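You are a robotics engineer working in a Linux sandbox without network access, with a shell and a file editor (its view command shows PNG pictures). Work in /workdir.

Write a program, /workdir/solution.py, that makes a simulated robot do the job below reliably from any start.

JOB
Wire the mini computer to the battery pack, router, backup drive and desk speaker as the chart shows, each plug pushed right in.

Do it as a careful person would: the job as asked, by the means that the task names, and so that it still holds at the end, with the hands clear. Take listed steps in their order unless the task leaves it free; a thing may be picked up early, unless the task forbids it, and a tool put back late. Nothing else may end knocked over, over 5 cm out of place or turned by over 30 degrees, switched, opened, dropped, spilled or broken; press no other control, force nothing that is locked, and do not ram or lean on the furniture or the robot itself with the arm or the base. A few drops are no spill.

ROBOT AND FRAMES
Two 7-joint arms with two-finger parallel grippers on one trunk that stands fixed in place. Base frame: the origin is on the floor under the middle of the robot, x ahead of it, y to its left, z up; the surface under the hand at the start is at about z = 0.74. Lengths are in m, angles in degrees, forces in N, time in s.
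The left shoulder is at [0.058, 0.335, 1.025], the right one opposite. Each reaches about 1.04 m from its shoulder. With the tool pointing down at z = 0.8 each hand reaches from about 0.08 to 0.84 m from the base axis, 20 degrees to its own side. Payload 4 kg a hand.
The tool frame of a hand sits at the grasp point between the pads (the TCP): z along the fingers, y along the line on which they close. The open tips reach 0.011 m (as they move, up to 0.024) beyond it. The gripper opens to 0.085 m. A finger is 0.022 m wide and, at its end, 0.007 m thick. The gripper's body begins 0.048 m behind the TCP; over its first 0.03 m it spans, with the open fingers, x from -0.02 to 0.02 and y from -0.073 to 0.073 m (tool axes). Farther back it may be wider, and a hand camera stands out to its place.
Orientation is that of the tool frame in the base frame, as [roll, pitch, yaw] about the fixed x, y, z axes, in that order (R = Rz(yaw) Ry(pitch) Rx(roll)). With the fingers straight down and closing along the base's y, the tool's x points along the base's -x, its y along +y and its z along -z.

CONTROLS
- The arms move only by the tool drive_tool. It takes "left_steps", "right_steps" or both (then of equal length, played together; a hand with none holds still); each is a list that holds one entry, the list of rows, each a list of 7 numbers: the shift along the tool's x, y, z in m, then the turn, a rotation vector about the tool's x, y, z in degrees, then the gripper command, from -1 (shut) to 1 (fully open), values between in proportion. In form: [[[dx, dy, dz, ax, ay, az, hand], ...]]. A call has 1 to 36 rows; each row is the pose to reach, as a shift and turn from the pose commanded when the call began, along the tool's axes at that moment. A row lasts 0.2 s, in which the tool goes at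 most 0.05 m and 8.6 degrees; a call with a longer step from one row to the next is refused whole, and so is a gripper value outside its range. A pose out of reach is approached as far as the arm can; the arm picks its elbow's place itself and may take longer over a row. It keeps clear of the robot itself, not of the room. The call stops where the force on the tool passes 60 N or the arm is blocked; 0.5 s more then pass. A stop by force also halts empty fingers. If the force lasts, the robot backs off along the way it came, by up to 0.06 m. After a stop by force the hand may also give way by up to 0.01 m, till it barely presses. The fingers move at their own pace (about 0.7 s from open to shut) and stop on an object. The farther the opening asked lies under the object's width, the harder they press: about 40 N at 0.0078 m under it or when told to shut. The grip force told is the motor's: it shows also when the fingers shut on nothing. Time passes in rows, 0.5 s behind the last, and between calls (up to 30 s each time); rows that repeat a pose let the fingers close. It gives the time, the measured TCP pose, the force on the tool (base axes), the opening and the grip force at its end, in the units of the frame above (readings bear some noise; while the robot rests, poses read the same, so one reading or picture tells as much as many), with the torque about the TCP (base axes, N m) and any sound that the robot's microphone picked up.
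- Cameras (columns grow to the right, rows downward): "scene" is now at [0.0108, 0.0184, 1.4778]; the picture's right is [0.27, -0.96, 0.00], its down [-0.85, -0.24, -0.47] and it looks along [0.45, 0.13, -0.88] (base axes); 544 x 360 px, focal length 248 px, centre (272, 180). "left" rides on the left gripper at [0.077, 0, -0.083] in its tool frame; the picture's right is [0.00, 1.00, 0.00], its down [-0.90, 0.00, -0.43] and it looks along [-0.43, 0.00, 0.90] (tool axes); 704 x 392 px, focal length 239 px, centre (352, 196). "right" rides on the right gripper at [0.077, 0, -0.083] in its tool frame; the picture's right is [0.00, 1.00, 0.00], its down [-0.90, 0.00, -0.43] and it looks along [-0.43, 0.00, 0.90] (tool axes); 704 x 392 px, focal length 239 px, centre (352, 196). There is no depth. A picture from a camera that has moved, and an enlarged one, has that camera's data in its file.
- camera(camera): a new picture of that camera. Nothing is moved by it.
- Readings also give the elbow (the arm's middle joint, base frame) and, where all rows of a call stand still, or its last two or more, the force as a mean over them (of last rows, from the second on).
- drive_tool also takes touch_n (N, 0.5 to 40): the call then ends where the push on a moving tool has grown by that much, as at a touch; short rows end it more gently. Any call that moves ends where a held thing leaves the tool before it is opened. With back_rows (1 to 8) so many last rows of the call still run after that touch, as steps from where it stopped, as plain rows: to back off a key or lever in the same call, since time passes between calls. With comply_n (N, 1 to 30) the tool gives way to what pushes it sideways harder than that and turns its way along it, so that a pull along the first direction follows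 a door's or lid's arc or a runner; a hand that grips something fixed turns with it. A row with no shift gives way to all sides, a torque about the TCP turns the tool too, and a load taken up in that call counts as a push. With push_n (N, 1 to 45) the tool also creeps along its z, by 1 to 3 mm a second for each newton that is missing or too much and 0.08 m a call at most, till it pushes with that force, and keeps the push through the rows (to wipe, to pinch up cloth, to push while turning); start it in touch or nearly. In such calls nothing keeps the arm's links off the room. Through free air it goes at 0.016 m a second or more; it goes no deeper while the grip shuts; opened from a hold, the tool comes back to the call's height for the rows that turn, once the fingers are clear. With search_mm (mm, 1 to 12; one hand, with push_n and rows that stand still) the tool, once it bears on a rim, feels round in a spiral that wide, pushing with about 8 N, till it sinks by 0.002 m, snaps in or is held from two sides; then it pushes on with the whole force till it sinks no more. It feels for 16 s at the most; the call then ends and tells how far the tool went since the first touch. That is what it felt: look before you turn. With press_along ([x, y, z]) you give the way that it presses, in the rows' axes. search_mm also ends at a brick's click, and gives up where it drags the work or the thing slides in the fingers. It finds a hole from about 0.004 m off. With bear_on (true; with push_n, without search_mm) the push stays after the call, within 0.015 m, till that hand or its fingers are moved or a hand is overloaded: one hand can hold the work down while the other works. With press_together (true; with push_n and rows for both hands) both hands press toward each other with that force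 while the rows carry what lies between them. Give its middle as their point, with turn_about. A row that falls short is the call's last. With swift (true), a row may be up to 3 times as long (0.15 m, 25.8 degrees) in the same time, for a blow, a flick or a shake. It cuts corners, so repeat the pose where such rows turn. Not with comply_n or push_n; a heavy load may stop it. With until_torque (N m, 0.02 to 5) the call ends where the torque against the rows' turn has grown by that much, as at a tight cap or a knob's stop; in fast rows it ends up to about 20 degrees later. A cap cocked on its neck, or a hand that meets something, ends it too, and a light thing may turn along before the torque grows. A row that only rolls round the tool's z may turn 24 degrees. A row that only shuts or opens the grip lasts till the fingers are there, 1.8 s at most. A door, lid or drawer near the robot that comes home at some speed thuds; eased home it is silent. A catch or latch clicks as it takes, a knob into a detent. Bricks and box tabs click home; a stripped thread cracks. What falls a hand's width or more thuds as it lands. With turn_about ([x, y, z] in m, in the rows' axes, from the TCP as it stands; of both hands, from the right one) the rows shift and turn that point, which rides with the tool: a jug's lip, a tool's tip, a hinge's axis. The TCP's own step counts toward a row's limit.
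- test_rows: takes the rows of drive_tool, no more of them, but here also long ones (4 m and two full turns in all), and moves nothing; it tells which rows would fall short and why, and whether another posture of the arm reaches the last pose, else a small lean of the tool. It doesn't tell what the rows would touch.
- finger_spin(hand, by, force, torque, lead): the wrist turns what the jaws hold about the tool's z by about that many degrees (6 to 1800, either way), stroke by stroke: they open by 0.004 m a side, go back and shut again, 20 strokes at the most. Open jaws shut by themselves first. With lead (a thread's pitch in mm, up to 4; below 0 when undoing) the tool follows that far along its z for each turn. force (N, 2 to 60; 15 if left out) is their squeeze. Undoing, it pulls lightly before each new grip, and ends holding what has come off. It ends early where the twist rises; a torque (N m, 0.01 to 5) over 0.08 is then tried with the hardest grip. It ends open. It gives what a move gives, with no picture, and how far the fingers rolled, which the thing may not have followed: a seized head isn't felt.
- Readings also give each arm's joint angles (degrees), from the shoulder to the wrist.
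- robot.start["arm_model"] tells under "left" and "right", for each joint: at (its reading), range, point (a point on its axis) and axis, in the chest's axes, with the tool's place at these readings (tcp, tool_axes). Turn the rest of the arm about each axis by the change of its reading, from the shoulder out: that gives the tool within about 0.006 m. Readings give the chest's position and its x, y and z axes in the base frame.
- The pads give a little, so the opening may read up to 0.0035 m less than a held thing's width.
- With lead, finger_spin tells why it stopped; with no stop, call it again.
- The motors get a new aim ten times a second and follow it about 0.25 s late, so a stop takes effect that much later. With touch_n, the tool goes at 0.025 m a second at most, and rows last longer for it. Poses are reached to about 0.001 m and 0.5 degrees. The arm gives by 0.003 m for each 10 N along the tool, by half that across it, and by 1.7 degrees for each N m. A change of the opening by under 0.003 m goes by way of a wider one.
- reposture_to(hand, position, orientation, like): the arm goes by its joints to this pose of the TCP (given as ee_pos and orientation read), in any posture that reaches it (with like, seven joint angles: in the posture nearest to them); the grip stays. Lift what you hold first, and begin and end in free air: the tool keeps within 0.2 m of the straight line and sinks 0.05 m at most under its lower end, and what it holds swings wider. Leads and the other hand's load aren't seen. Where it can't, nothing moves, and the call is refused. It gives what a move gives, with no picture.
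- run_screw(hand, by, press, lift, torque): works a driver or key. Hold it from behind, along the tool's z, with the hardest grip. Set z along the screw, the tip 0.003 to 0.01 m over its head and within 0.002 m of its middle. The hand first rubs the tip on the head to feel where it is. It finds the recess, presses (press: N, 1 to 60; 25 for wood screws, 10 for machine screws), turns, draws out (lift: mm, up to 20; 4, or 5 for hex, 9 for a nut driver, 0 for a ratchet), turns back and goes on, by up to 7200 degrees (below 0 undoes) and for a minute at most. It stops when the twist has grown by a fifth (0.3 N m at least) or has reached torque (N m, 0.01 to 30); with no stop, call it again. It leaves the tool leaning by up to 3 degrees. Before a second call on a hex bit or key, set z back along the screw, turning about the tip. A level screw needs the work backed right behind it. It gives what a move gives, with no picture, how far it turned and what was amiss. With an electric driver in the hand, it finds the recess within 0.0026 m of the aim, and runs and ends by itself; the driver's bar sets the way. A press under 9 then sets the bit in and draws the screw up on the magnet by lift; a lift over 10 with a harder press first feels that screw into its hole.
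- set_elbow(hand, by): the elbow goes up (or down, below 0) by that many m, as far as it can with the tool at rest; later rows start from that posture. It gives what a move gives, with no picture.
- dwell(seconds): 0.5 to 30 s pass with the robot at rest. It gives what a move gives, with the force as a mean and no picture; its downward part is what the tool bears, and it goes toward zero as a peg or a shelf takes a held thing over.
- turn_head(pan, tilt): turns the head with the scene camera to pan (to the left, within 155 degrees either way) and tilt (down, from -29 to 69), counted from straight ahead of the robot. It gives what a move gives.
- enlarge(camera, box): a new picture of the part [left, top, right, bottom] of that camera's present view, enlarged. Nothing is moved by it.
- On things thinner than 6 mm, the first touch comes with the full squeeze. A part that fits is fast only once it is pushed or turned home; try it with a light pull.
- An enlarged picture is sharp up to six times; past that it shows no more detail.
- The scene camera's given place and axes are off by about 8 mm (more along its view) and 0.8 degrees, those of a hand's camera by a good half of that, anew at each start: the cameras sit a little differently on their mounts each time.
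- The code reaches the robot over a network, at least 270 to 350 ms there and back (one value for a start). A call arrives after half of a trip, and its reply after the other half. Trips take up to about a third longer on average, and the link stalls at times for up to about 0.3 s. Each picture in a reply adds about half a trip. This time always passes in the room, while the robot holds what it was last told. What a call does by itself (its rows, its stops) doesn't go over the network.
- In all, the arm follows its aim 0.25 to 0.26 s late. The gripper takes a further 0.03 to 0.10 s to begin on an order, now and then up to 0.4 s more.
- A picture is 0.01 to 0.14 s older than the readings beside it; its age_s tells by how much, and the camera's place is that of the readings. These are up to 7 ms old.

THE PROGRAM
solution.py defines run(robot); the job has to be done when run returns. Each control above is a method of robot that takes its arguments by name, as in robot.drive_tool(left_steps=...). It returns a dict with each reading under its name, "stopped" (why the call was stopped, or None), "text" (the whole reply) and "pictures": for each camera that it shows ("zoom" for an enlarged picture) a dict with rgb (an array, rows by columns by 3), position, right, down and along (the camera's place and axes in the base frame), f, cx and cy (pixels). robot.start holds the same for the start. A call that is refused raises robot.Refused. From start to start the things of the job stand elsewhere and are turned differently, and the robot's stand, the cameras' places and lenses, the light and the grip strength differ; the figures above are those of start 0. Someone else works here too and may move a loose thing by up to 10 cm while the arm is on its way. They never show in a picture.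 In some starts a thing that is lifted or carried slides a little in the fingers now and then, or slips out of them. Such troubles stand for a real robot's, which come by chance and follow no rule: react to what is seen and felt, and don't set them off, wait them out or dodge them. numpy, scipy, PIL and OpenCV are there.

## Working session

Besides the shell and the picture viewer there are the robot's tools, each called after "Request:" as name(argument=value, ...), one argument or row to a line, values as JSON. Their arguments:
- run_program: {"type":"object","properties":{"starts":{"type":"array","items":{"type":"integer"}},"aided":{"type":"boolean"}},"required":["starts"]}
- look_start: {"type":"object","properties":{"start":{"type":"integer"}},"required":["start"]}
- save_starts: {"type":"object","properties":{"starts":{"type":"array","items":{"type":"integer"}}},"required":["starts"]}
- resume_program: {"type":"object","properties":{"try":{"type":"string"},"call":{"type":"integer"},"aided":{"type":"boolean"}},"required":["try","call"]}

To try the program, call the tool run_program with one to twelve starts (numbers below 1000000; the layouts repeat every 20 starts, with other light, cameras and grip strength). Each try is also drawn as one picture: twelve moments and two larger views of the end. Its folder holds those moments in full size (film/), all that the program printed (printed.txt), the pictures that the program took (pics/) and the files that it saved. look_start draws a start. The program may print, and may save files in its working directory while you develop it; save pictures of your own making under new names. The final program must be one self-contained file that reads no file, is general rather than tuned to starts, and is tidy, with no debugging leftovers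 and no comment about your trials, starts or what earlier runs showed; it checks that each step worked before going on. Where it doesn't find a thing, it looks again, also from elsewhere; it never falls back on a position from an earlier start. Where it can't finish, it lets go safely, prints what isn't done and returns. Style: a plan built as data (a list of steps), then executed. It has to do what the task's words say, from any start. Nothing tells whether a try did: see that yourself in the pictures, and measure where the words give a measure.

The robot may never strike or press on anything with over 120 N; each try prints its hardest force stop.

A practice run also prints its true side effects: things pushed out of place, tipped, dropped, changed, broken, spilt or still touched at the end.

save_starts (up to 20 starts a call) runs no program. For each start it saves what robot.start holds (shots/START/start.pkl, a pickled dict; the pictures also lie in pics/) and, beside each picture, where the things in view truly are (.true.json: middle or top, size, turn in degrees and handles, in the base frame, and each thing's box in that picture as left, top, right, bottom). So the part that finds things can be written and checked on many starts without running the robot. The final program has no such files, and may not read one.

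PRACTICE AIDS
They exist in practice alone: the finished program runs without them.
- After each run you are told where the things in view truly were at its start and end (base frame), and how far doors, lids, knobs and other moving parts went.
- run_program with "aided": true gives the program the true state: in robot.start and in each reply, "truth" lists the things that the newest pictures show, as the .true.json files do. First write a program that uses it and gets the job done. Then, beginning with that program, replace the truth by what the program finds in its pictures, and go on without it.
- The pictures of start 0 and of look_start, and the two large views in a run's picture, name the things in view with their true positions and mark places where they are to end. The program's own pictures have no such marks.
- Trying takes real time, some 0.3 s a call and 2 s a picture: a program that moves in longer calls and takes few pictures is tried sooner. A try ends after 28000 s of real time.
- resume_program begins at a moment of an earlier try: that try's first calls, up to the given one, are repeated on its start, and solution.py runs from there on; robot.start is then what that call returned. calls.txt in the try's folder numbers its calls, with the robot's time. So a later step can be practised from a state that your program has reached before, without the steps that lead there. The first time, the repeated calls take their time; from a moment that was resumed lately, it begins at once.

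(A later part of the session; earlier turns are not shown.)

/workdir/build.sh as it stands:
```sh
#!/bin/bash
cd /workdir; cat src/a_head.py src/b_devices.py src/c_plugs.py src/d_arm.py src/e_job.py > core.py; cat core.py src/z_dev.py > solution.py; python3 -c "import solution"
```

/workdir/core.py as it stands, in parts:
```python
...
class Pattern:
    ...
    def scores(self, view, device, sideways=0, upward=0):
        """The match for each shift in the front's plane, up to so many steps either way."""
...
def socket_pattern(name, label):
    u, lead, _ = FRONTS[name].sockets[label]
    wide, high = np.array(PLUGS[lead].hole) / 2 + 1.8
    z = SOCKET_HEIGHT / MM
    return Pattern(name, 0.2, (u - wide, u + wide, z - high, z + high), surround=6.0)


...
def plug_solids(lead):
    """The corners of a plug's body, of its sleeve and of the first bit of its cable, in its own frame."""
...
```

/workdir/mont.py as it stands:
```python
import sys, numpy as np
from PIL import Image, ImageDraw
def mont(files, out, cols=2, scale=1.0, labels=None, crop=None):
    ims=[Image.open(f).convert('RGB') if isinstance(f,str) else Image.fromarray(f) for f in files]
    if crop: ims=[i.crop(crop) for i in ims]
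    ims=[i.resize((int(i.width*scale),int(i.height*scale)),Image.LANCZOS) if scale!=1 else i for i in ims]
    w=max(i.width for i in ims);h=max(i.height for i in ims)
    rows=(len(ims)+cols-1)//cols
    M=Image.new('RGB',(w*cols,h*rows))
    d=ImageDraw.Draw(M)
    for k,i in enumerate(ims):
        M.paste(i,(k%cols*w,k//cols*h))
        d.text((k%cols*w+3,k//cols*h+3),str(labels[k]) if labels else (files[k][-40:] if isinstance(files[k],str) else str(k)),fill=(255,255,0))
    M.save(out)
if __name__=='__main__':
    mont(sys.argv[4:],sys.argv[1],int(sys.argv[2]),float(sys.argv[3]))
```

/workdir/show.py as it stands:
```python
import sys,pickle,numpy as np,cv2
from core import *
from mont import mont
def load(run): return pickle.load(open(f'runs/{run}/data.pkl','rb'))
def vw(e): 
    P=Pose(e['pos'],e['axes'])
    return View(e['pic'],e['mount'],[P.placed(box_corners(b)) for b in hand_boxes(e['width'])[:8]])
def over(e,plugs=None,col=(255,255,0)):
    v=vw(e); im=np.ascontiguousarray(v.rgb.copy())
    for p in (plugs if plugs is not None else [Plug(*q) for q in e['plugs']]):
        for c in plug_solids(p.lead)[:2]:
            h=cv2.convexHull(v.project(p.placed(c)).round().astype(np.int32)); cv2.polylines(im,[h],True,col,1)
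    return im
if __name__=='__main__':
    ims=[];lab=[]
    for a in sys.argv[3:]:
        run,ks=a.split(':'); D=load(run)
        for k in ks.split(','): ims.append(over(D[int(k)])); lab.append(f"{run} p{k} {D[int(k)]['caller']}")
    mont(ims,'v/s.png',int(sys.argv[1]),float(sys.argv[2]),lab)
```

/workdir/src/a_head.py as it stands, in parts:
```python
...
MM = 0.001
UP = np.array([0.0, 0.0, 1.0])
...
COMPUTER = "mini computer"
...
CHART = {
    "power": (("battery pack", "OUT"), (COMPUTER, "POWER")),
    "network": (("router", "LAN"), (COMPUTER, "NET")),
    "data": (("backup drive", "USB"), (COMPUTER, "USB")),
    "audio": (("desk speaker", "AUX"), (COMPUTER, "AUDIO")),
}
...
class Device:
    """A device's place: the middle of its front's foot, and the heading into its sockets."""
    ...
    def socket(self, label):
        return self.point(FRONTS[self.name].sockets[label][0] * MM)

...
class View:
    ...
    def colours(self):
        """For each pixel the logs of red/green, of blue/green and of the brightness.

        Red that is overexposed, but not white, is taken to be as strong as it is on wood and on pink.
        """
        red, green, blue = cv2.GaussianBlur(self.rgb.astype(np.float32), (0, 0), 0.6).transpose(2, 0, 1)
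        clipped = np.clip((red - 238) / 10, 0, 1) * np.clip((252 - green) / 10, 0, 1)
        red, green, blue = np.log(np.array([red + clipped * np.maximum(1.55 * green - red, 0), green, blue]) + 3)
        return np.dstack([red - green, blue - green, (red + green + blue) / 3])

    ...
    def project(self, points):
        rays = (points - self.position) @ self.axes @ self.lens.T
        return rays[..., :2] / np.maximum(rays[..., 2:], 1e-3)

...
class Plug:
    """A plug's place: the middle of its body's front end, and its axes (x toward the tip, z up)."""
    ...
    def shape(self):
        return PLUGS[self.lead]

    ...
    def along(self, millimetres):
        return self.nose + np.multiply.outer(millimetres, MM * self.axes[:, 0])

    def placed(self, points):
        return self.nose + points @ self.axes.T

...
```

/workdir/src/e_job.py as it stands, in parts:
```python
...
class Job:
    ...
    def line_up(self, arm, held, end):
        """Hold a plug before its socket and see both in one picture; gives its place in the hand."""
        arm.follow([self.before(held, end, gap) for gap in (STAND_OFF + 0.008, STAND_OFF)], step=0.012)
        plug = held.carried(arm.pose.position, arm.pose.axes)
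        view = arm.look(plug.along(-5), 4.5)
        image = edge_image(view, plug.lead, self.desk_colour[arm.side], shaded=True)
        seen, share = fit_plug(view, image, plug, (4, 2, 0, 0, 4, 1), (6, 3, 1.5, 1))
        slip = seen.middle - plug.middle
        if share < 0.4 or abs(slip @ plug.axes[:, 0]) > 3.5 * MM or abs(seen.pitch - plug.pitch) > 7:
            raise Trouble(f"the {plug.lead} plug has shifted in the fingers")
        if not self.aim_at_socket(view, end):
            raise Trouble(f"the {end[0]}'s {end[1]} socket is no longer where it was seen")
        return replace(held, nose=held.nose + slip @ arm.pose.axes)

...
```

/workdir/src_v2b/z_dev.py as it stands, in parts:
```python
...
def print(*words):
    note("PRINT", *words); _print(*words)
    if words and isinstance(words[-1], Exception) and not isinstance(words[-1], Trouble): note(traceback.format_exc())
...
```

View /workdir/v/s.png

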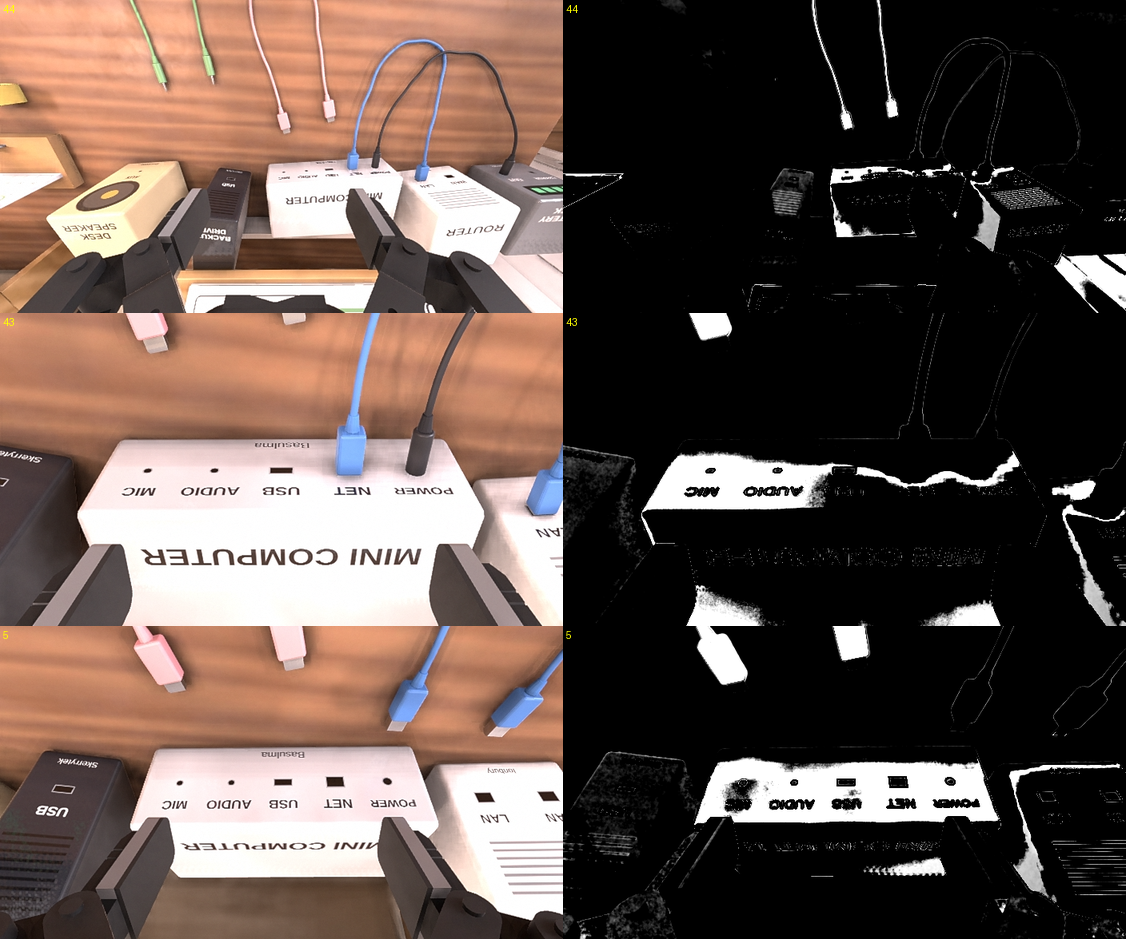

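```bash
cd /workdir && sed -i 's/np.clip((red - 238) \/ 10, 0, 1) \* np.clip((252 - green) \/ 10, 0, 1)/np.clip((red - 246) \/ 6, 0, 1) * np.clip((248 - green) \/ 8, 0, 1)/' src/a_head.py && ./build.sh && grep -B8 "no longer" runs/028_start202/log.txt | cut -c1-200; python3 - <<'E'
from show import *
D=load('028_start202'); e=D[32]; v=vw(e); d=Device(COMPUTER,*e['devices'][COMPUTER])
p=socket_pattern(COMPUTER,'NET'); sc=p.scores(v,d,40,40); r,c=np.unravel_index(sc.argmax(),sc.shape); print(sc.max(),(c-40)*0.2,(r-40)*0.2)
im=over(e); cv2.circle(im,tuple(v.project(d.socket('NET')).round().astype(int).tolist()),4,(255,0,0),1)
k=[i for i in range(33,45) if D[i]['caller']=='line_up'][0]
mont([im,over(D[k])],'v/s.png',2,0.9,['32',str(k)])
E
```

```text
[117 285s p31] spotted network [(0.99, ([572.,   8.]), 1)]
[117 285s p31] close at [572.2   8.4 746.5] yaw 0.9 pitch 0.0 TRUE-est [-1.2 -1.4 -0.5] yaw 0.1 tilt 90
[117 285s p31] seatfit share 1.00 dx -0.0 dpitch -0.0 at [572.2   8.4 746.5] yaw 0.9 pitch -0.0 TRUE-est [-1.2 -1.4 -0.5] yaw 0.1 tilt 90
[117 285s p31] seatfit share 1.00 dx -0.0 dpitch 0.0 at [572.2   8.4 746.5] yaw 0.9 pitch -0.0 TRUE-est [-1.2 -1.4 -0.5] yaw 0.1 tilt 90
[117 285s p31] seatfit share 1.00 dx 0.0 dpitch -0.0 at [572.2   8.4 746.5] yaw 0.9 pitch -0.0 TRUE-est [-1.2 -1.4 -0.5] yaw 0.1 tilt 90
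[121 293s p31] gripped 15.1 [ 0.3  0.3 -0. ]
[124 302s p32] inhand share 1.00 dx -0.8 dpitch 3.2 at [636.6  70.8 777.1] yaw 0.1 pitch 3.0 TRUE-est [-0.6 -0.8 -0.1] yaw -0.1 tilt 93
[124 302s p32] aim False [0. 0. 0.]
[131 316s p32] PRINT wire network - the mini computer's NET socket is no longer where it was seen
0.727752 -0.2 0.4
```

View /workdir/v/s.png

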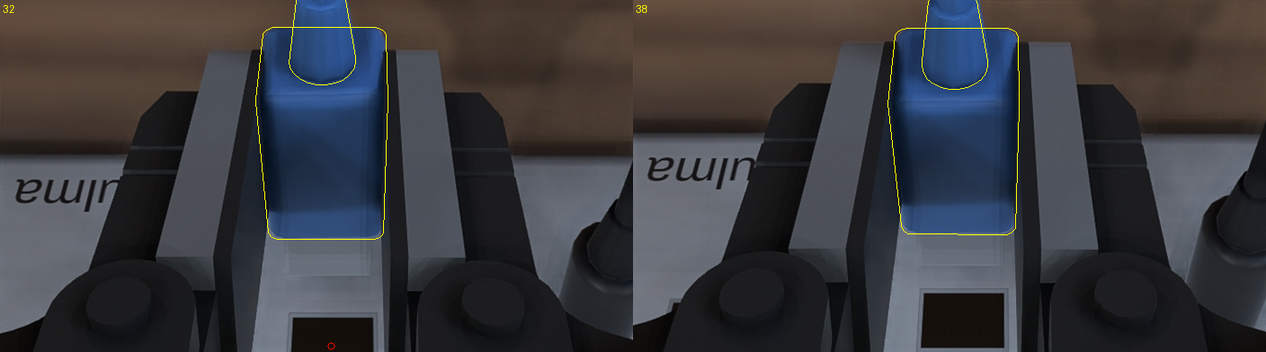

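```bash
cd /workdir && cat > t27.py <<'E'
from show import *
import glob,collections
R=collections.defaultdict(list)
for f in sorted(glob.glob('runs/028*/data.pkl')):
    for e in load(f.split('/')[1]):
        if e['caller']=='line_up' and e['plugs']:
            p=Plug(*e['plugs'][0]); v=vw(e)
            ends=[Device(n,*e['devices'][n]).socket(l) for n,l in CHART[p.lead]]; s=min(ends,key=lambda s:np.linalg.norm(s-p.nose))
            body=v.project(p.placed(plug_solids(p.lead)[0]))[:,1]
            R[p.lead].append([body.min(),v.project(s)[1],v.project(s+(p.shape.hole[1]/2+1.8)*MM*UP)[1],v.project(p.along(-5))[1],v.project(p.along(0))[1]])
for l,a in R.items(): a=np.array(a); print(l,len(a),a.min(0).round(),a.mean(0).round(),a.max(0).round())
E
python3 t27.py
```

```text
power 24 [ 20. 319. 352. 190. 210.] [ 38. 337. 370. 195. 218.] [ 59. 357. 392. 201. 225.]
network 25 [ 28. 336. 377. 192. 213.] [ 43. 354. 395. 198. 221.] [ 58. 385. 429. 205. 230.]
data 23 [ 42. 323. 351. 193. 215.] [ 55. 338. 367. 198. 220.] [ 65. 360. 392. 201. 226.]
audio 24 [ 34. 331. 355. 192. 214.] [ 43. 346. 371. 198. 221.] [ 57. 361. 388. 206. 228.]
```

```bash
cd /workdir && sed -i 's/view = arm.look(plug.along(-5), 4.5)/view = arm.look(plug.along(-2), 3.8)/' src/e_job.py && ./build.sh && grep -n "3.8)" core.py; python3 - <<'E'
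import numpy as np
R=np.load('/tmp/R.npy')
for lay in range(20):
    r=R[(R[:,0]%20==lay)&(R[:,1]==1)]; print(lay,r[:,5].round(2))
E
```

```text
1262:        view = arm.look(plug.along(-2), 3.8)
0 [4.32 4.43 4.1  4.24 4.15 4.36 4.05 4.2 ]
1 [4.17 4.34 4.19 4.19 4.48 4.23 4.32 4.26]
2 [4.24 4.27 4.46 4.29 4.22 4.13 4.49 4.16]
3 [4.25 4.32 4.28 3.99 4.29 4.34 4.59 4.39]
4 [4.38 4.28 4.44 4.3  4.37 4.4  4.07 4.28]
5 [4.49 4.14 4.34 4.15 4.22 4.14 4.09 4.21]
6 [4.41 4.11 4.22 4.34 4.23 4.2  4.35 4.35]
7 [4.15 4.31 4.15 4.29 4.12 4.38 4.12 4.15]
8 [4.14 4.51 4.41 4.29 3.99 4.23 4.26 4.22]
9 [4.39 4.31 4.15 4.35 4.17 4.3  4.33 4.42]
10 [4.21 4.18 3.94 4.06 4.16 4.08 4.17 3.88]
11 [4.32 4.29 4.33 4.4  4.27 4.23 4.17 4.44]
12 [4.13 4.25 4.27 4.28 4.12 4.36 4.09 4.23]
13 [4.18 4.09 3.99 4.37 4.47 4.15 4.1  4.23]
14 [4.08 4.2  4.31 4.13 4.44 4.16 4.12 4.15]
15 [4.18 4.22 4.13 4.22 4.39 4.28 4.4  4.35]
16 [4.73 4.26 4.33 4.08 4.32 4.41 4.26 4.29]
17 [4.35 4.28 4.32 4.55 4.55 4.2  4.23 4.28]
18 [4.22 4.38 4.39 4.32 4.37 3.64 4.25 4.97]
19 [4.41 4.39 4.43 4.3  4.12 4.22 4.28 4.39]
```

Request:
run_program(
  starts=[238,202,174,16],
  aided=true,
)

```text
start 238: the program ran to its end; ended at 735 s after 361 calls; force stops 0; side effects: none; picture: runs/029_start238/film.png
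truly, at the start (base frame, m): power lead middle [0.333, 0.268, 0.742]; power plug middle [0.456, 0.226, 0.746], turned -127.0 degrees; power plug middle [0.409, 0.162, 0.746], turned -127.0 degrees; network lead middle [0.385, 0.062, 0.743]; network plug middle [0.511, 0.099, 0.746], turned -91.0 degrees; network plug middle [0.509, 0.019, 0.746], turned -91.0 degrees; data lead middle [0.356, -0.14, 0.742]; data plug middle [0.464, -0.068, 0.745], turned -74.0 degrees; data plug middle [0.486, -0.145, 0.745], turned -74.0 degrees; audio lead middle [0.282, -0.318, 0.742]; audio plug middle [0.402, -0.261, 0.745], turned -82.0 degrees; audio plug middle [0.413, -0.34, 0.745], turned -82.0 degrees; router middle [0.635, 0.136, 0.805], turned -85.0 degrees; battery pack middle [0.63, 0.279, 0.797], turned -86.0 degrees; backup drive middle [0.643, -0.248, 0.81], turned -99.0 degrees; desk speaker middle [0.628, -0.392, 0.815], turned -86.0 degrees
truly, at the end (base frame, m): power lead middle [0.44, 0.13, 0.76]; power plug middle [0.558, 0.25, 0.78], turned -86.0 degrees; power plug middle [0.544, 0.015, 0.78], turned -86.0 degrees; network lead middle [0.438, 0.048, 0.759]; network plug middle [0.57, 0.101, 0.78], turned -84.0 degrees; network plug middle [0.549, -0.025, 0.78], turned -86.0 degrees; data lead middle [0.441, -0.152, 0.759]; data plug middle [0.549, -0.065, 0.78], turned -86.0 degrees; data plug middle [0.569, -0.237, 0.78], turned -99.0 degrees; audio lead middle [0.453, -0.256, 0.761]; audio plug middle [0.554, -0.105, 0.78], turned -86.0 degrees; audio plug middle [0.556, -0.397, 0.78], turned -86.0 degrees; desk calendar middle [0.587, -0.645, 0.85], turned -90.0 degrees; note pack middle [0.442, -0.6, 0.785], turned -90.0 degrees; basket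 divider middle [0.527, -0.645, 0.788], turned 0.0 degrees; tab pack middle [0.442, -0.7, 0.785], turned -90.0 degrees
wire data - the data plug is no longer where it was seen
wire data - the data plug is no longer where it was seen
Done: all four leads are plugged in at both ends.

start 202: the program ran to its end; ended at 713 s after 339 calls; force stops 0; side effects: none; picture: runs/029_start202/film.png
truly, at the start (base frame, m): power lead middle [0.49, 0.245, 0.742]; power plug middle [0.596, 0.321, 0.746], turned -72.0 degrees; power plug middle [0.621, 0.245, 0.746], turned -72.0 degrees; network lead middle [0.447, 0.046, 0.743]; network plug middle [0.572, 0.087, 0.746], turned -89.0 degrees; network plug middle [0.573, 0.007, 0.746], turned -89.0 degrees; data lead middle [0.418, 0.009, 0.742]; data plug middle [0.542, 0.048, 0.745], turned -90.0 degrees; data plug middle [0.541, -0.032, 0.745], turned -90.0 degrees; audio lead middle [0.444, -0.195, 0.742]; audio plug middle [0.557, -0.125, 0.745], turned -76.0 degrees; audio plug middle [0.576, -0.202, 0.745], turned -76.0 degrees; router middle [0.736, 0.23, 0.805], turned -95.0 degrees; battery pack middle [0.717, 0.377, 0.797], turned -91.0 degrees; backup drive middle [0.733, -0.16, 0.81], turned -83.0 degrees; desk speaker middle [0.739, -0.296, 0.815], turned -99.0 degrees
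truly, at the end (base frame, m): power lead middle [0.548, 0.227, 0.759]; power plug middle [0.642, 0.353, 0.78], turned -91.0 degrees; power plug middle [0.672, 0.11, 0.78], turned -91.0 degrees; network lead middle [0.552, 0.139, 0.759]; network plug middle [0.675, 0.206, 0.78], turned -94.0 degrees; network plug middle [0.674, 0.07, 0.78], turned -90.0 degrees; data lead middle [0.551, -0.069, 0.76]; data plug middle [0.673, 0.03, 0.78], turned -90.0 degrees; data plug middle [0.659, -0.169, 0.78], turned -83.0 degrees; audio lead middle [0.564, -0.142, 0.758]; audio plug middle [0.675, -0.01, 0.78], turned -90.0 degrees; audio plug middle [0.667, -0.284, 0.78], turned -99.0 degrees; note pack middle [0.542, -0.5, 0.785], turned -90.0 degrees; felt wiper middle [0.452, -0.55, 0.765], turned -90.0 degrees; tab pack middle [0.542, -0.6, 0.785], turned -90.0 degrees; desk calendar middle [0.687, -0.545, 0.85], turned -90.0 degrees
Done: all four leads are plugged in at both ends.

start 174: the program ran to its end; ended at 720 s after 358 calls; force stops 0; side effects: none; picture: runs/029_start174/film.png
truly, at the start (base frame, m): power lead middle [0.451, 0.187, 0.742]; power plug middle [0.537, 0.284, 0.746], turned -60.0 degrees; power plug middle [0.578, 0.215, 0.746], turned -60.0 degrees; network lead middle [0.438, -0.041, 0.743]; network plug middle [0.531, 0.053, 0.746], turned -63.0 degrees; network plug middle [0.568, -0.018, 0.746], turned -63.0 degrees; data lead middle [0.476, -0.176, 0.742]; data plug middle [0.56, -0.076, 0.745], turned -58.0 degrees; data plug middle [0.602, -0.144, 0.745], turned -58.0 degrees; audio lead middle [0.486, -0.326, 0.742]; audio plug middle [0.616, -0.349, 0.745], turned -118.0 degrees; audio plug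 middle [0.579, -0.42, 0.745], turned -118.0 degrees; router middle [0.733, 0.127, 0.805], turned -85.0 degrees; battery pack middle [0.725, 0.278, 0.797], turned -90.0 degrees; mini computer middle [0.744, -0.073, 0.779], turned -91.0 degrees; wiring chart middle [0.881, -0.07, 1.033], turned -90.0 degrees
truly, at the end (base frame, m): power lead middle [0.551, 0.127, 0.758]; power plug middle [0.65, 0.253, 0.779], turned -90.0 degrees; power plug middle [0.671, 0.008, 0.78], turned -91.0 degrees; network lead middle [0.549, 0.023, 0.759]; network plug middle [0.672, 0.092, 0.78], turned -84.0 degrees; network plug middle [0.672, -0.032, 0.78], turned -91.0 degrees; data lead middle [0.554, -0.165, 0.758]; data plug middle [0.67, -0.072, 0.779], turned -90.0 degrees; data plug middle [0.67, -0.259, 0.78], turned -88.0 degrees; audio lead middle [0.563, -0.239, 0.761]; audio plug middle [0.672, -0.112, 0.78], turned -91.0 degrees; audio plug middle [0.674, -0.366, 0.78], turned -91.0 degrees; note pack middle [0.542, -0.6, 0.785], turned -90.0 degrees; felt wiper middle [0.452, -0.65, 0.765], turned -90.0 degrees; tab pack middle [0.542, -0.7, 0.785], turned -90.0 degrees; desk calendar middle [0.687, -0.645, 0.85], turned -90.0 degrees
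Done: all four leads are plugged in at both ends.

start 16: the program ran to its end; ended at 742 s after 367 calls; force stops 0; side effects: none; picture: runs/029_start16/film.png
truly, at the start (base frame, m): power lead middle [0.333, 0.265, 0.742]; power plug middle [0.46, 0.294, 0.746], turned -95.0 degrees; power plug middle [0.453, 0.215, 0.746], turned -95.0 degrees; network lead middle [0.427, 0.137, 0.743]; network plug middle [0.553, 0.174, 0.746], turned -91.0 degrees; network plug middle [0.551, 0.094, 0.746], turned -91.0 degrees; data lead middle [0.41, -0.13, 0.742]; data plug middle [0.496, -0.032, 0.745], turned -60.0 degrees; data plug middle [0.537, -0.101, 0.745], turned -60.0 degrees; audio lead middle [0.367, -0.268, 0.742]; audio plug middle [0.467, -0.182, 0.745], turned -67.0 degrees; audio plug middle [0.498, -0.255, 0.745], turned -67.0 degrees; backup drive middle [0.676, -0.178, 0.81], turned -98.0 degrees; router middle [0.695, 0.209, 0.805], turned -93.0 degrees; battery pack middle [0.686, 0.37, 0.797], turned -81.0 degrees; mini computer middle [0.69, 0.017, 0.779], turned -94.0 degrees
truly, at the end (base frame, m): power lead middle [0.505, 0.212, 0.761]; power plug middle [0.615, 0.334, 0.78], turned -81.0 degrees; power plug middle [0.621, 0.102, 0.78], turned -94.0 degrees; network lead middle [0.5, 0.142, 0.758]; network plug middle [0.622, 0.186, 0.78], turned -93.0 degrees; network plug middle [0.62, 0.062, 0.78], turned -94.0 degrees; data lead middle [0.495, -0.064, 0.757]; data plug middle [0.616, 0.022, 0.78], turned -93.0 degrees; data plug middle [0.606, -0.166, 0.779], turned -98.0 degrees; audio lead middle [0.512, -0.162, 0.762]; audio plug middle [0.616, -0.019, 0.78], turned -93.0 degrees; audio plug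 middle [0.611, -0.312, 0.78], turned -91.0 degrees; note pack middle [0.492, -0.5, 0.785], turned -90.0 degrees; desk calendar middle [0.637, -0.545, 0.85], turned -90.0 degrees; tab pack middle [0.492, -0.6, 0.785], turned -90.0 degrees; felt wiper middle [0.402, -0.55, 0.765], turned -90.0 degrees
Done: all four leads are plugged in at both ends.
```

```bash
cd /workdir && cat build.sh && python3 brief.py 029 2>&1 | head -80; ls runs | tail -8; wc -l core.py solution.py src/*.py
```

```text
#!/bin/bash
cd /workdir; cat src/a_head.py src/b_devices.py src/c_plugs.py src/d_arm.py src/e_job.py > core.py; cat core.py src/z_dev.py > solution.py; python3 -c "import solution"
== 029_start16 742s 367 calls cal ['20 0.0735', '20 0.0687'] loc>=0.77 inhand sh>=0.73 dx<=3.2 dp<=6.1 seat sh>=0.95 dx -2.1..1.3 ey 0.1 slides 2
   true last8: along -2.5..0.7 side<=1.4 yaw<=1 tilt<=4 Done: 
   c267 p55 PUSH False n=3 F=7 [-2.7 -0.1  0.3] [ 0.3 -0.8  0.2]1 [1.5 0.8 0.1]2 [2.7 0.8 0. ]7
== 029_start174 719s 358 calls cal ['20 0.0747', '20 0.0585'] loc>=0.76 inhand sh>=0.71 dx<=1.4 dp<=2.2 seat sh>=0.99 dx -0.6..1.1 ey 0.0 slides 3
   true last8: along -2.2..1.0 side<=1.1 yaw<=3 tilt<=3 Done: 
== 029_start202 712s 339 calls cal ['20 0.0427', '20 0.119'] loc>=0.77 inhand sh>=0.77 dx<=1.1 dp<=2.4 seat sh>=0.99 dx -0.5..0.9 ey -0.8 slides 1
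   true last8: along -1.5..1.0 side<=1.0 yaw<=4 tilt<=1 Done: 
== 029_start238 735s 361 calls cal ['19 0.042', '20 0.0967'] loc>=0.77 inhand sh>=0.83 dx<=1.0 dp<=1.9 seat sh>=0.96 dx -0.8..1.3 ey 0.0 slides 1
   true last8: along -1.7..0.8 side<=1.1 yaw<=2 tilt<=1 Done: 
   c191 p45 PRINT wire data - the data plug is no longer where it was seen
   c208 p52 PRINT wire data - the data plug is no longer where it was seen
028_start223
028_start230
028_start233
028_start238
029_start16
029_start174
029_start202
029_start238
  1400 core.py
  1500 solution.py
   255 src/a_head.py
   186 src/b_devices.py
   278 src/c_plugs.py
   182 src/d_arm.py
   499 src/e_job.py
   100 src/z_dev.py
    24 src/z_fault.py
  4424 total
```

```bash
cd /workdir && sed -n 1,480p core.py
```

```text
"""Wire the mini computer to the battery pack, router, backup drive and desk speaker.

The hand cameras find the devices by their printed fronts and calibrate themselves on the
computer's row of sockets. Each plug is then found by colour and shape, gripped from above,
lined up with its socket, pushed in until it snaps, and checked in a picture.
Lengths are in m (those of prints and plugs are written in mm), angles in degrees, forces in N.
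"""
from contextlib import suppress
from dataclasses import dataclass, replace
from functools import cached_property, lru_cache
from itertools import product

import cv2
import numpy as np
from scipy import ndimage
from scipy.optimize import least_squares, minimize
from scipy.spatial.transform import Rotation

MM = 0.001
UP = np.array([0.0, 0.0, 1.0])
DESK_Z = 0.74
SOCKET_HEIGHT = 0.040
DEVICE_DEPTH = 0.12
COMPUTER = "mini computer"

# The wiring chart: each lead with the two sockets that it joins.
CHART = {
    "power": (("battery pack", "OUT"), (COMPUTER, "POWER")),
    "network": (("router", "LAN"), (COMPUTER, "NET")),
    "data": (("backup drive", "USB"), (COMPUTER, "USB")),
    "audio": (("desk speaker", "AUX"), (COMPUTER, "AUDIO")),
}


@dataclass(frozen=True)
class PlugShape:
    """A plug's measures in mm, and its log colour (red/green, blue/green) against the desk's."""
    width: float
    height: float
    body: float
    tip: float
    hole: tuple
    round: bool
    colour: tuple
    sleeve: float = 10.0


PLUGS = {
    "power": PlugShape(12, 12, 28, 10, (6.3, 6.3), True, (-0.25, 0.25)),
    "network": PlugShape(15, 13, 27, 14, (12.7, 8.7), False, (-0.67, 0.63)),
    "data": PlugShape(17, 10, 27, 10, (13.0, 5.4), False, (0.10, 0.26)),
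    "audio": PlugShape(11, 11, 29, 13, (4.3, 4.3), True, (-0.54, -0.08)),
}


@dataclass(frozen=True)
class Front:
    """A device's front in mm, u to the right of its middle and z over the desk; greys 0 to 1."""
    width: float
    height: float
    grey: float
    ink: float
    sockets: dict       # label: (u, lead, width of the label)
    brand: tuple        # text, width
    bars: tuple = ()    # u from, u to, z from, z to, grey
    discs: tuple = ()   # z, radius, grey


FRONTS = {
    COMPUTER: Front(220, 78, 0.62, 0.15,
                    {"POWER": (-80, "power", 32.6), "NET": (-40, "network", 20.6), "USB": (0, "data", 21),
                     "AUDIO": (40, "audio", 32.4), "MIC": (80, "audio", 18.4)}, ("Basulma", 36)),
    "battery pack": Front(100, 115, 0.33, 0.65, {"CHARGE": (-25, "power", 32.8), "OUT": (25, "power", 21.6)},
                          ("Voltwren", 35),
                          bars=((-35, 35, 79, 102.5, 0.1),
                                *((u, u + 11.3, 84.5, 97, 0.5) for u in (-29, -13.4, 2.1, 17.7)))),
    "router": Front(110, 130, 0.7, 0.15, {"WAN": (-26, "network", 24), "LAN": (26, "network", 21.4)},
                    ("Ionbury", 24), bars=tuple((-38.5, 38.5, z - 1, z + 1, 0.38) for z in range(80, 117, 6))),
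    "backup drive": Front(65, 140, 0.17, 0.65, {"USB": (0, "data", 21.4)}, ("Skerrytek", 31),
                          bars=tuple((-22.6, 22.6, z - 1, z + 1, 0.09) for z in range(80, 129, 6))),
    "desk speaker": Front(100, 150, 0.6, 0.17, {"AUX": (0, "audio", 21.4)}, ("Sennoway", 34),
                          discs=((106.3, 35.2, 0.2), (106.3, 29, 0.29), (106.3, 10, 0.55))),
}


# ---------------------------------------------------------------- geometry

def ahead(yaw):
    """The level unit vector with this heading."""
    return np.array([np.cos(np.radians(yaw)), np.sin(np.radians(yaw)), 0.0])


def turn(axes, *angles):
    return Rotation.from_euler(axes, angles if len(angles) > 1 else angles[0], degrees=True).as_matrix()


def wrap(angle):
    return (angle + 180.0) % 360.0 - 180.0


def tool_axes(yaw, lean):
    """Fingers down and leaning toward the heading yaw, with the camera behind them."""
    return turn("yz", -lean, yaw) @ np.diag([-1.0, 1.0, -1.0])


@dataclass(frozen=True)
class Device:
    """A device's place: the middle of its front's foot, and the heading into its sockets."""
    name: str
    x: float
    y: float
    yaw: float

    def point(self, u, z=SOCKET_HEIGHT):
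        """Points of the front, u to the right and z up."""
        return (np.array([self.x, self.y, DESK_Z]) + np.multiply.outer(u, ahead(self.yaw - 90))
                + np.multiply.outer(z, UP))

    def socket(self, label):
        return self.point(FRONTS[self.name].sockets[label][0] * MM)

    @property
    def corners(self):
        front = FRONTS[self.name]
        us, zs = np.array([-0.5, 0.5, -0.5, 0.5]) * front.width, np.array([0, 0, 1, 1]) * front.height
        face = self.point(us * MM, zs * MM)
        return np.vstack([face, face + DEVICE_DEPTH * ahead(self.yaw)])

    def moved(self, right=0.0, back=0.0, turned=0.0):
        x, y, _ = self.point(right) + back * ahead(self.yaw)
        return Device(self.name, x, y, self.yaw + turned)

    def distance(self, points):
        """How far the points lie outside the device's box."""
        front = FRONTS[self.name]
        half = np.array([DEVICE_DEPTH, front.width * MM, front.height * MM]) / 2
        middle = self.point(0.0, half[2]) + half[0] * ahead(self.yaw)
        beyond = np.abs((points - middle) @ turn("z", self.yaw)) - half
        return np.linalg.norm(np.maximum(beyond, 0), axis=-1) + np.minimum(beyond.max(-1), 0)


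class View:
    """A picture and its camera, corrected by the mount's error (shift and turn in camera axes)."""

    def __init__(self, picture, mount, fingers=()):
        self.picture, self.fingers = picture, fingers
        u, _, vt = np.linalg.svd(np.array([picture["right"], picture["down"], picture["along"]]).T)
        self.axes = u @ vt @ Rotation.from_rotvec(mount[3:]).as_matrix()
        self.position = picture["position"] + u @ vt @ mount[:3]
        self.lens = np.array([[picture["f"], 0, picture["cx"] - 0.5],
                              [0, picture["f"], picture["cy"] - 0.5], [0, 0, 1]])
        self.rgb = picture["rgb"]

    @cached_property
    def grey(self):
        return self.rgb.astype(np.float32).mean(2)

    @cached_property
    def colours(self):
        """For each pixel the logs of red/green, of blue/green and of the brightness.

        Red that is overexposed, but not white, is taken to be as strong as it is on wood and on pink.
        """
        red, green, blue = cv2.GaussianBlur(self.rgb.astype(np.float32), (0, 0), 0.6).transpose(2, 0, 1)
        clipped = np.clip((red - 246) / 6, 0, 1) * np.clip((248 - green) / 8, 0, 1)
        red, green, blue = np.log(np.array([red + clipped * np.maximum(1.55 * green - red, 0), green, blue]) + 3)
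        return np.dstack([red - green, blue - green, (red + green + blue) / 3])

    def covered(self, solids, margin=0.0):
        """The mask of the pixels that convex solids, each given by its corners, cover."""
        mask = np.zeros(self.rgb.shape[:2], np.uint8)
        for corners in solids:
            hull = cv2.convexHull(np.clip(self.project(corners), -2e4, 2e4).round().astype(np.int32))
            cv2.fillConvexPoly(mask, hull, 1)
            thickness = 2 * margin / max(self.pixel_size(corners.mean(0)), 2e-5)
            cv2.polylines(mask, [hull], True, 1, int(thickness) + 1)
        return mask > 0

    def project(self, points):
        rays = (points - self.position) @ self.axes @ self.lens.T
        return rays[..., :2] / np.maximum(rays[..., 2:], 1e-3)

    def on_level(self, pixel, z):
        """Where the ray of a pixel meets the level z."""
        ray = self.axes @ np.linalg.solve(self.lens, [*pixel, 1.0])
        return self.position + ray * (z - self.position[2]) / ray[2]

    def pixel_size(self, point):
        return (point - self.position) @ self.axes[:, 2] / self.lens[0, 0]

    def shows(self, points, margin=2):
        pixels = self.project(points)
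        return ((pixels > margin) & (pixels < np.array(self.rgb.shape[1::-1]) - 1 - margin)).all(-1)

    def flatten(self, image, corner, column, row, shape, outside=None):
        """Resample the image on a plane in the room, given by its first pixel and its two steps."""
        mapping = self.lens @ self.axes.T @ np.array([column, row, corner - self.position]).T
        border = {"borderMode": cv2.BORDER_REPLICATE} if outside is None else {"borderValue": outside}
        return cv2.warpPerspective(image, mapping, (int(shape[1]), int(shape[0])),
                                   flags=cv2.INTER_LINEAR | cv2.WARP_INVERSE_MAP, **border)


@dataclass(frozen=True, eq=False)
class Plug:
    """A plug's place: the middle of its body's front end, and its axes (x toward the tip, z up)."""
    lead: str
    nose: np.ndarray
    axes: np.ndarray

    @property
    def shape(self):
        return PLUGS[self.lead]

    @property
    def yaw(self):
        return float(np.degrees(np.arctan2(self.axes[1, 0], self.axes[0, 0])))

    @property
    def pitch(self):
        return float(np.degrees(np.arcsin(self.axes[2, 0])))

    @property
    def middle(self):
        return self.along(-self.shape.body / 2)

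    @property
    def tip(self):
        return self.along(self.shape.tip)

    def along(self, millimetres):
        return self.nose + np.multiply.outer(millimetres, MM * self.axes[:, 0])

    def placed(self, points):
        return self.nose + points @ self.axes.T

    def carried(self, position, axes):
        """This plug, given in a frame, as seen from outside that frame."""
        return Plug(self.lead, position + axes @ self.nose, axes @ self.axes)

    def seen_from(self, position, axes):
        return Plug(self.lead, axes.T @ (self.nose - position), axes.T @ self.axes)


def lying_plug(lead, middle, yaw, pitch=0.0):
    """A plug that rests on the desk, on its body or, if it is tilted far enough, on its tip."""
    shape, axes = PLUGS[lead], turn("yz", -pitch, yaw)
    underside = np.array([[shape.body + 2 * shape.tip, 0, 1 - shape.hole[1]],
                          [shape.body, 0, -shape.height], [-shape.body, 0, -shape.height]]) * MM / 2
    middle = np.array([middle[0], middle[1], DESK_Z - (underside @ axes[2]).min()])
    return Plug(lead, middle + shape.body * MM / 2 * axes[:, 0], axes)


def seated_plug(device, label):
    return Plug(FRONTS[device.name].sockets[label][1], device.socket(label), turn("z", device.yaw))


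# ---------------------------------------------------------------- seeing the devices

DRAWN_PER_MM = 10
WHOLE_FRONT = (8, 150)      # heights in mm of the part of a front that is matched
ABOVE_PLUGS = (50, 95)


def draw_text(canvas, columns, rows, text, ink):
    sheet = np.zeros((160, 110 * len(text)), np.uint8)
    cv2.putText(sheet, text, (20, 110), cv2.FONT_HERSHEY_SIMPLEX, 3, 255, 11 if text.isupper() else 7)
    x, y, w, h = cv2.boundingRect(sheet[:116])
    patch = canvas[rows, columns]
    cover = cv2.resize(sheet[y:y + h, x:x + w], patch.shape[::-1], interpolation=cv2.INTER_AREA) / 255
    patch += (ink - patch) * cover


@lru_cache
def drawn_front(name):
    """A grey drawing of what is printed on a device's front."""
    front = FRONTS[name]
    canvas = np.full((round(front.height * DRAWN_PER_MM), round(front.width * DRAWN_PER_MM)), front.grey, np.float32)
    us = (np.arange(canvas.shape[1]) + 0.5) / DRAWN_PER_MM - front.width / 2
    zs = front.height - (np.arange(canvas.shape[0]) + 0.5) / DRAWN_PER_MM

    def span(values, middle, size):
        inside = np.flatnonzero(np.abs(values - middle) < size / 2)
        return slice(inside[0], inside[-1] + 1)

    def disc(u, z, radius, grey):
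        canvas[np.hypot(us - u, (zs - z)[:, None]) < radius] = grey

    for u0, u1, z0, z1, grey in front.bars:
        canvas[span(zs, (z0 + z1) / 2, z1 - z0), span(us, (u0 + u1) / 2, u1 - u0)] = grey
    for z, radius, grey in front.discs:
        disc(0, z, radius, grey)
    text, width = front.brand
    draw_text(canvas, span(us, 0, width), span(zs, 13.7, 6), text, (2 * front.ink + front.grey) / 3)
    for label, (u, lead, width) in front.sockets.items():
        draw_text(canvas, span(us, u, width), span(zs, 60, min(7.5, 1.1 * width / len(label))), label, front.ink)
        wide, high = PLUGS[lead].hole
        for rim, grey in ((1.6, 0.48), (0.0, 0.07)):
            if PLUGS[lead].round:
                disc(u, SOCKET_HEIGHT / MM, (wide + rim) / 2, grey)
            else:
                canvas[span(zs, SOCKET_HEIGHT / MM, high + rim), span(us, u, wide + rim)] = grey
    return canvas


def contrast(grey, blur, surround):
    """Local contrast, free of the light's level and of soft shadows."""
    mean = cv2.GaussianBlur(grey, (0, 0), surround)
    return np.tanh(2.5 * (cv2.GaussianBlur(grey, (0, 0), blur) - mean) / (mean + 8))


class Pattern:
    """A part of a drawn front (u from, u to, z from, z to, in mm) to be matched at one scale."""

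    def __init__(self, name, step, part, surround=4.0):
        front = FRONTS[name]
        left, right, low, high = part
        self.step, self.left, self.high, self.surround = step, left + step / 2, high - step / 2, surround
        self.shape = round((high - low) / step), round((right - left) / step)
        self.margin = int(2 * surround)
        scale = step * DRAWN_PER_MM
        x0 = (self.left + front.width / 2) * DRAWN_PER_MM - 0.5 - self.margin * scale
        y0 = (front.height - self.high) * DRAWN_PER_MM - 0.5 - self.margin * scale
        drawing = cv2.warpAffine(cv2.GaussianBlur(255 * drawn_front(name), (0, 0), scale / 2),
                                 np.array([[scale, 0, x0], [0, scale, y0]]),
                                 (self.shape[1] + 2 * self.margin, self.shape[0] + 2 * self.margin),
                                 flags=cv2.INTER_LINEAR | cv2.WARP_INVERSE_MAP, borderMode=cv2.BORDER_REPLICATE)
        self.image = self.inner(contrast(drawing, 0.8, surround))

    def inner(self, image):
        return image[self.margin:-self.margin, self.margin:-self.margin]

    def scores(self, view, device, sideways=0, upward=0):
        """The match for each shift in the front's plane, up to so many steps either way."""
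        more_u, more_z = self.margin + sideways, self.margin + upward
        corner = device.point((self.left - more_u * self.step) * MM, (self.high + more_z * self.step) * MM)
        flat = view.flatten(view.grey, corner, self.step * MM * ahead(device.yaw - 90), -self.step * MM * UP,
                            (self.shape[0] + 2 * more_z, self.shape[1] + 2 * more_u))
        seen = self.inner(contrast(flat, 0.7, self.surround))
        products = cv2.matchTemplate(seen, self.image, cv2.TM_CCORR)
        power = cv2.matchTemplate(seen ** 2, np.ones_like(self.image), cv2.TM_CCORR)
        own = float((self.image ** 2).sum())
        return products / np.sqrt(own * (power + 0.05 * own))


@lru_cache
def front_pattern(name, step, band):
    front = FRONTS[name]
    return Pattern(name, step, (6 - front.width / 2, front.width / 2 - 6, band[0], min(band[1], front.height - 7)))


def search_device(view, guess, sideways, depth, turns, step=2.0, band=WHOLE_FRONT):
    """The best match of a front within these distances and turns of a guess, and its score."""
    pattern = front_pattern(guess.name, step, band)
    reach = int(sideways / MM / step)
    best = (-1.0, guess)
    for turned in turns:
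        for back in np.arange(-depth, depth + MM, 1.5 * step * MM):
            trial = guess.moved(turned=turned).moved(back=back)
            scores = pattern.scores(view, trial, reach)[0]
            if scores.max() > best[0]:
                best = (float(scores.max()), trial.moved(right=(scores.argmax() - reach) * step * MM))
    return best


def spot_devices(views, depth, turned):
    """The devices that these pictures show: the computer, and the others within this depth of its front."""
    def best(guess, *search):
        return max((search_device(view, guess, *search) for view in views), key=lambda found: found[0])

    found = [best(Device(COMPUTER, 0.6, 0.0, 0.0), 0.3, 0.1 + depth, range(-turned, turned + 1, 3))]
    computer = found[0][1]
    found += [best(replace(computer, name=name, yaw=0.0), 0.55, depth, range(-turned - 16, turned + 17, 5))
              for name in FRONTS if name != COMPUTER]
    return {device.name: device for score, device in found if score > 0.55}


def refine_device(view, device, step, band=WHOLE_FRONT):
    """Move and turn a device that is nearly right until its front matches best."""
    pattern = front_pattern(device.name, step, band)

    def placed(change):
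        return device.moved(change[0] * MM, change[1] * MM, change[2])

    best = minimize(lambda change: -pattern.scores(view, placed(change))[0, 0], np.zeros(3), method="Nelder-Mead",
                    options={"initial_simplex": np.vstack([np.zeros(3), np.diag([step, step, 2 * step])]),
                             "xatol": 0.03, "fatol": 1e-4})
    return -best.fun, placed(best.x)


@lru_cache
def socket_pattern(name, label):
    u, lead, _ = FRONTS[name].sockets[label]
    wide, high = np.array(PLUGS[lead].hole) / 2 + 1.8
    z = SOCKET_HEIGHT / MM
    return Pattern(name, 0.2, (u - wide, u + wide, z - high, z + high), surround=6.0)


def find_socket(view, device, label, within=0.004):
    """The pixel of a socket's middle, or None where it doesn't show near its expected place."""
    pattern = socket_pattern(device.name, label)
    reach = int(within / MM / pattern.step)
    scores = pattern.scores(view, device, reach, reach)
    row, column = np.unravel_index(scores.argmax(), scores.shape)
    if scores[row, column] < 0.6 or not (0 < row < 2 * reach and 0 < column < 2 * reach):
        return None

    def peak(before, at, after):
        return (before - after) / (2 * (before - 2 * at + after))

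    right = column - reach + peak(*scores[row, column - 1:column + 2])
    down = row - reach + peak(*scores[row - 1:row + 2, column])
    place = device.socket(label) + pattern.step * MM * (right * ahead(device.yaw - 90) - down * UP)
    return view.project(place) if view.shows(place, 10) else None


def sight_sockets(picture, computer):
    """Sightings (picture, label, pixel) of the computer's sockets, by a camera whose height is still uncertain."""
    views = [View({**picture, "position": picture["position"] + lift * MM * UP}, np.zeros(6))
             for lift in range(-28, 29, 4)]
    _, seen, view = max(((*search_device(view, computer, 0.04, 0.03, [0], 1.5), view) for view in views),
                        key=lambda found: found[0])
    _, seen = refine_device(view, seen, 1.0)
    pixels = {label: find_socket(view, seen, label) for label in FRONTS[COMPUTER].sockets}
    return [(picture, label, pixel) for label, pixel in pixels.items() if pixel is not None]


def solve_mount(sightings, computer):
    """The camera's mount error and the computer's place, from sightings of its sockets."""
    def placed(x):
        return replace(computer, x=x[6], y=x[7], yaw=x[8])

    def misses(x):
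        device, views = placed(x), {}
        pixels = [views.setdefault(id(picture), View(picture, x[:6])).project(device.socket(label)) - pixel
                  for picture, label, pixel in sightings]
        return np.concatenate([*pixels, x[:3] / 0.05, x[3:6] / 0.05])

    fit = least_squares(misses, [0] * 6 + [computer.x, computer.y, computer.yaw], loss="soft_l1", f_scale=0.3,
                        x_scale=[MM] * 8 + [0.1])
    return fit.x[:6], placed(fit.x), float(np.median(np.abs(fit.fun[:-6])))


# ---------------------------------------------------------------- seeing the plugs

CABLE_WIDTH = 0.0045
HOLD_BACK = 16.0    # mm from the front of a plug's body to the middle of the fingers


@lru_cache
def plug_solids(lead):
    """The corners of a plug's body, of its sleeve and of the first bit of its cable, in its own frame."""
    shape = PLUGS[lead]
    angles = np.radians(np.arange(7.5, 360, 15))
    circle = np.stack([np.cos(angles), np.sin(angles)], 1)

    def ring(x, radius, straight=(0.0, 0.0)):
        return np.column_stack([np.full(len(circle), x), radius * circle + np.sign(circle) * straight]) * MM

    corner = shape.width / 2 if shape.round else 1.5
    straight = (shape.width / 2 - corner, shape.height / 2 - corner)
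    rear, end = -shape.body, -shape.body - shape.sleeve
    body = [ring(x, corner - inset, straight) for x, inset in ((0, 0.8), (-0.8, 0), (rear + 1, 0), (rear, 1))]
    return (np.vstack(body), np.vstack([ring(rear, 3.9), ring(end, 2.7)]),
            np.vstack([ring(end + 1, 2.8), ring(end - 10, 4.0)]))


def likeness(colours, lead, desk):
    """How much each colour is that of this lead rather than the desk's or another lead's, 0 to 1."""
    colours = colours - desk
    own = np.array(PLUGS[lead].colour)
    result = np.ones(colours.shape[:-1])
    for other in [(0.0, 0.0)] + [shape.colour for name, shape in PLUGS.items() if name != lead]:
        way = own - other
        share = (colours[..., :2] - other) @ way / (way @ way)
        result = np.minimum(result, 2 * share - 0.5)
    if lead == "power":     # black, but for a narrow gleam between darker parts
        dark = np.minimum(result, (0.05 - colours[..., 2]) / 0.25)
        disc = cv2.getStructuringElement(cv2.MORPH_ELLIPSE, (5, 5))
        result = np.minimum(result, cv2.morphologyEx(dark, cv2.MORPH_CLOSE, disc))
    return np.clip(result, 0, 1).astype(np.float32)
```

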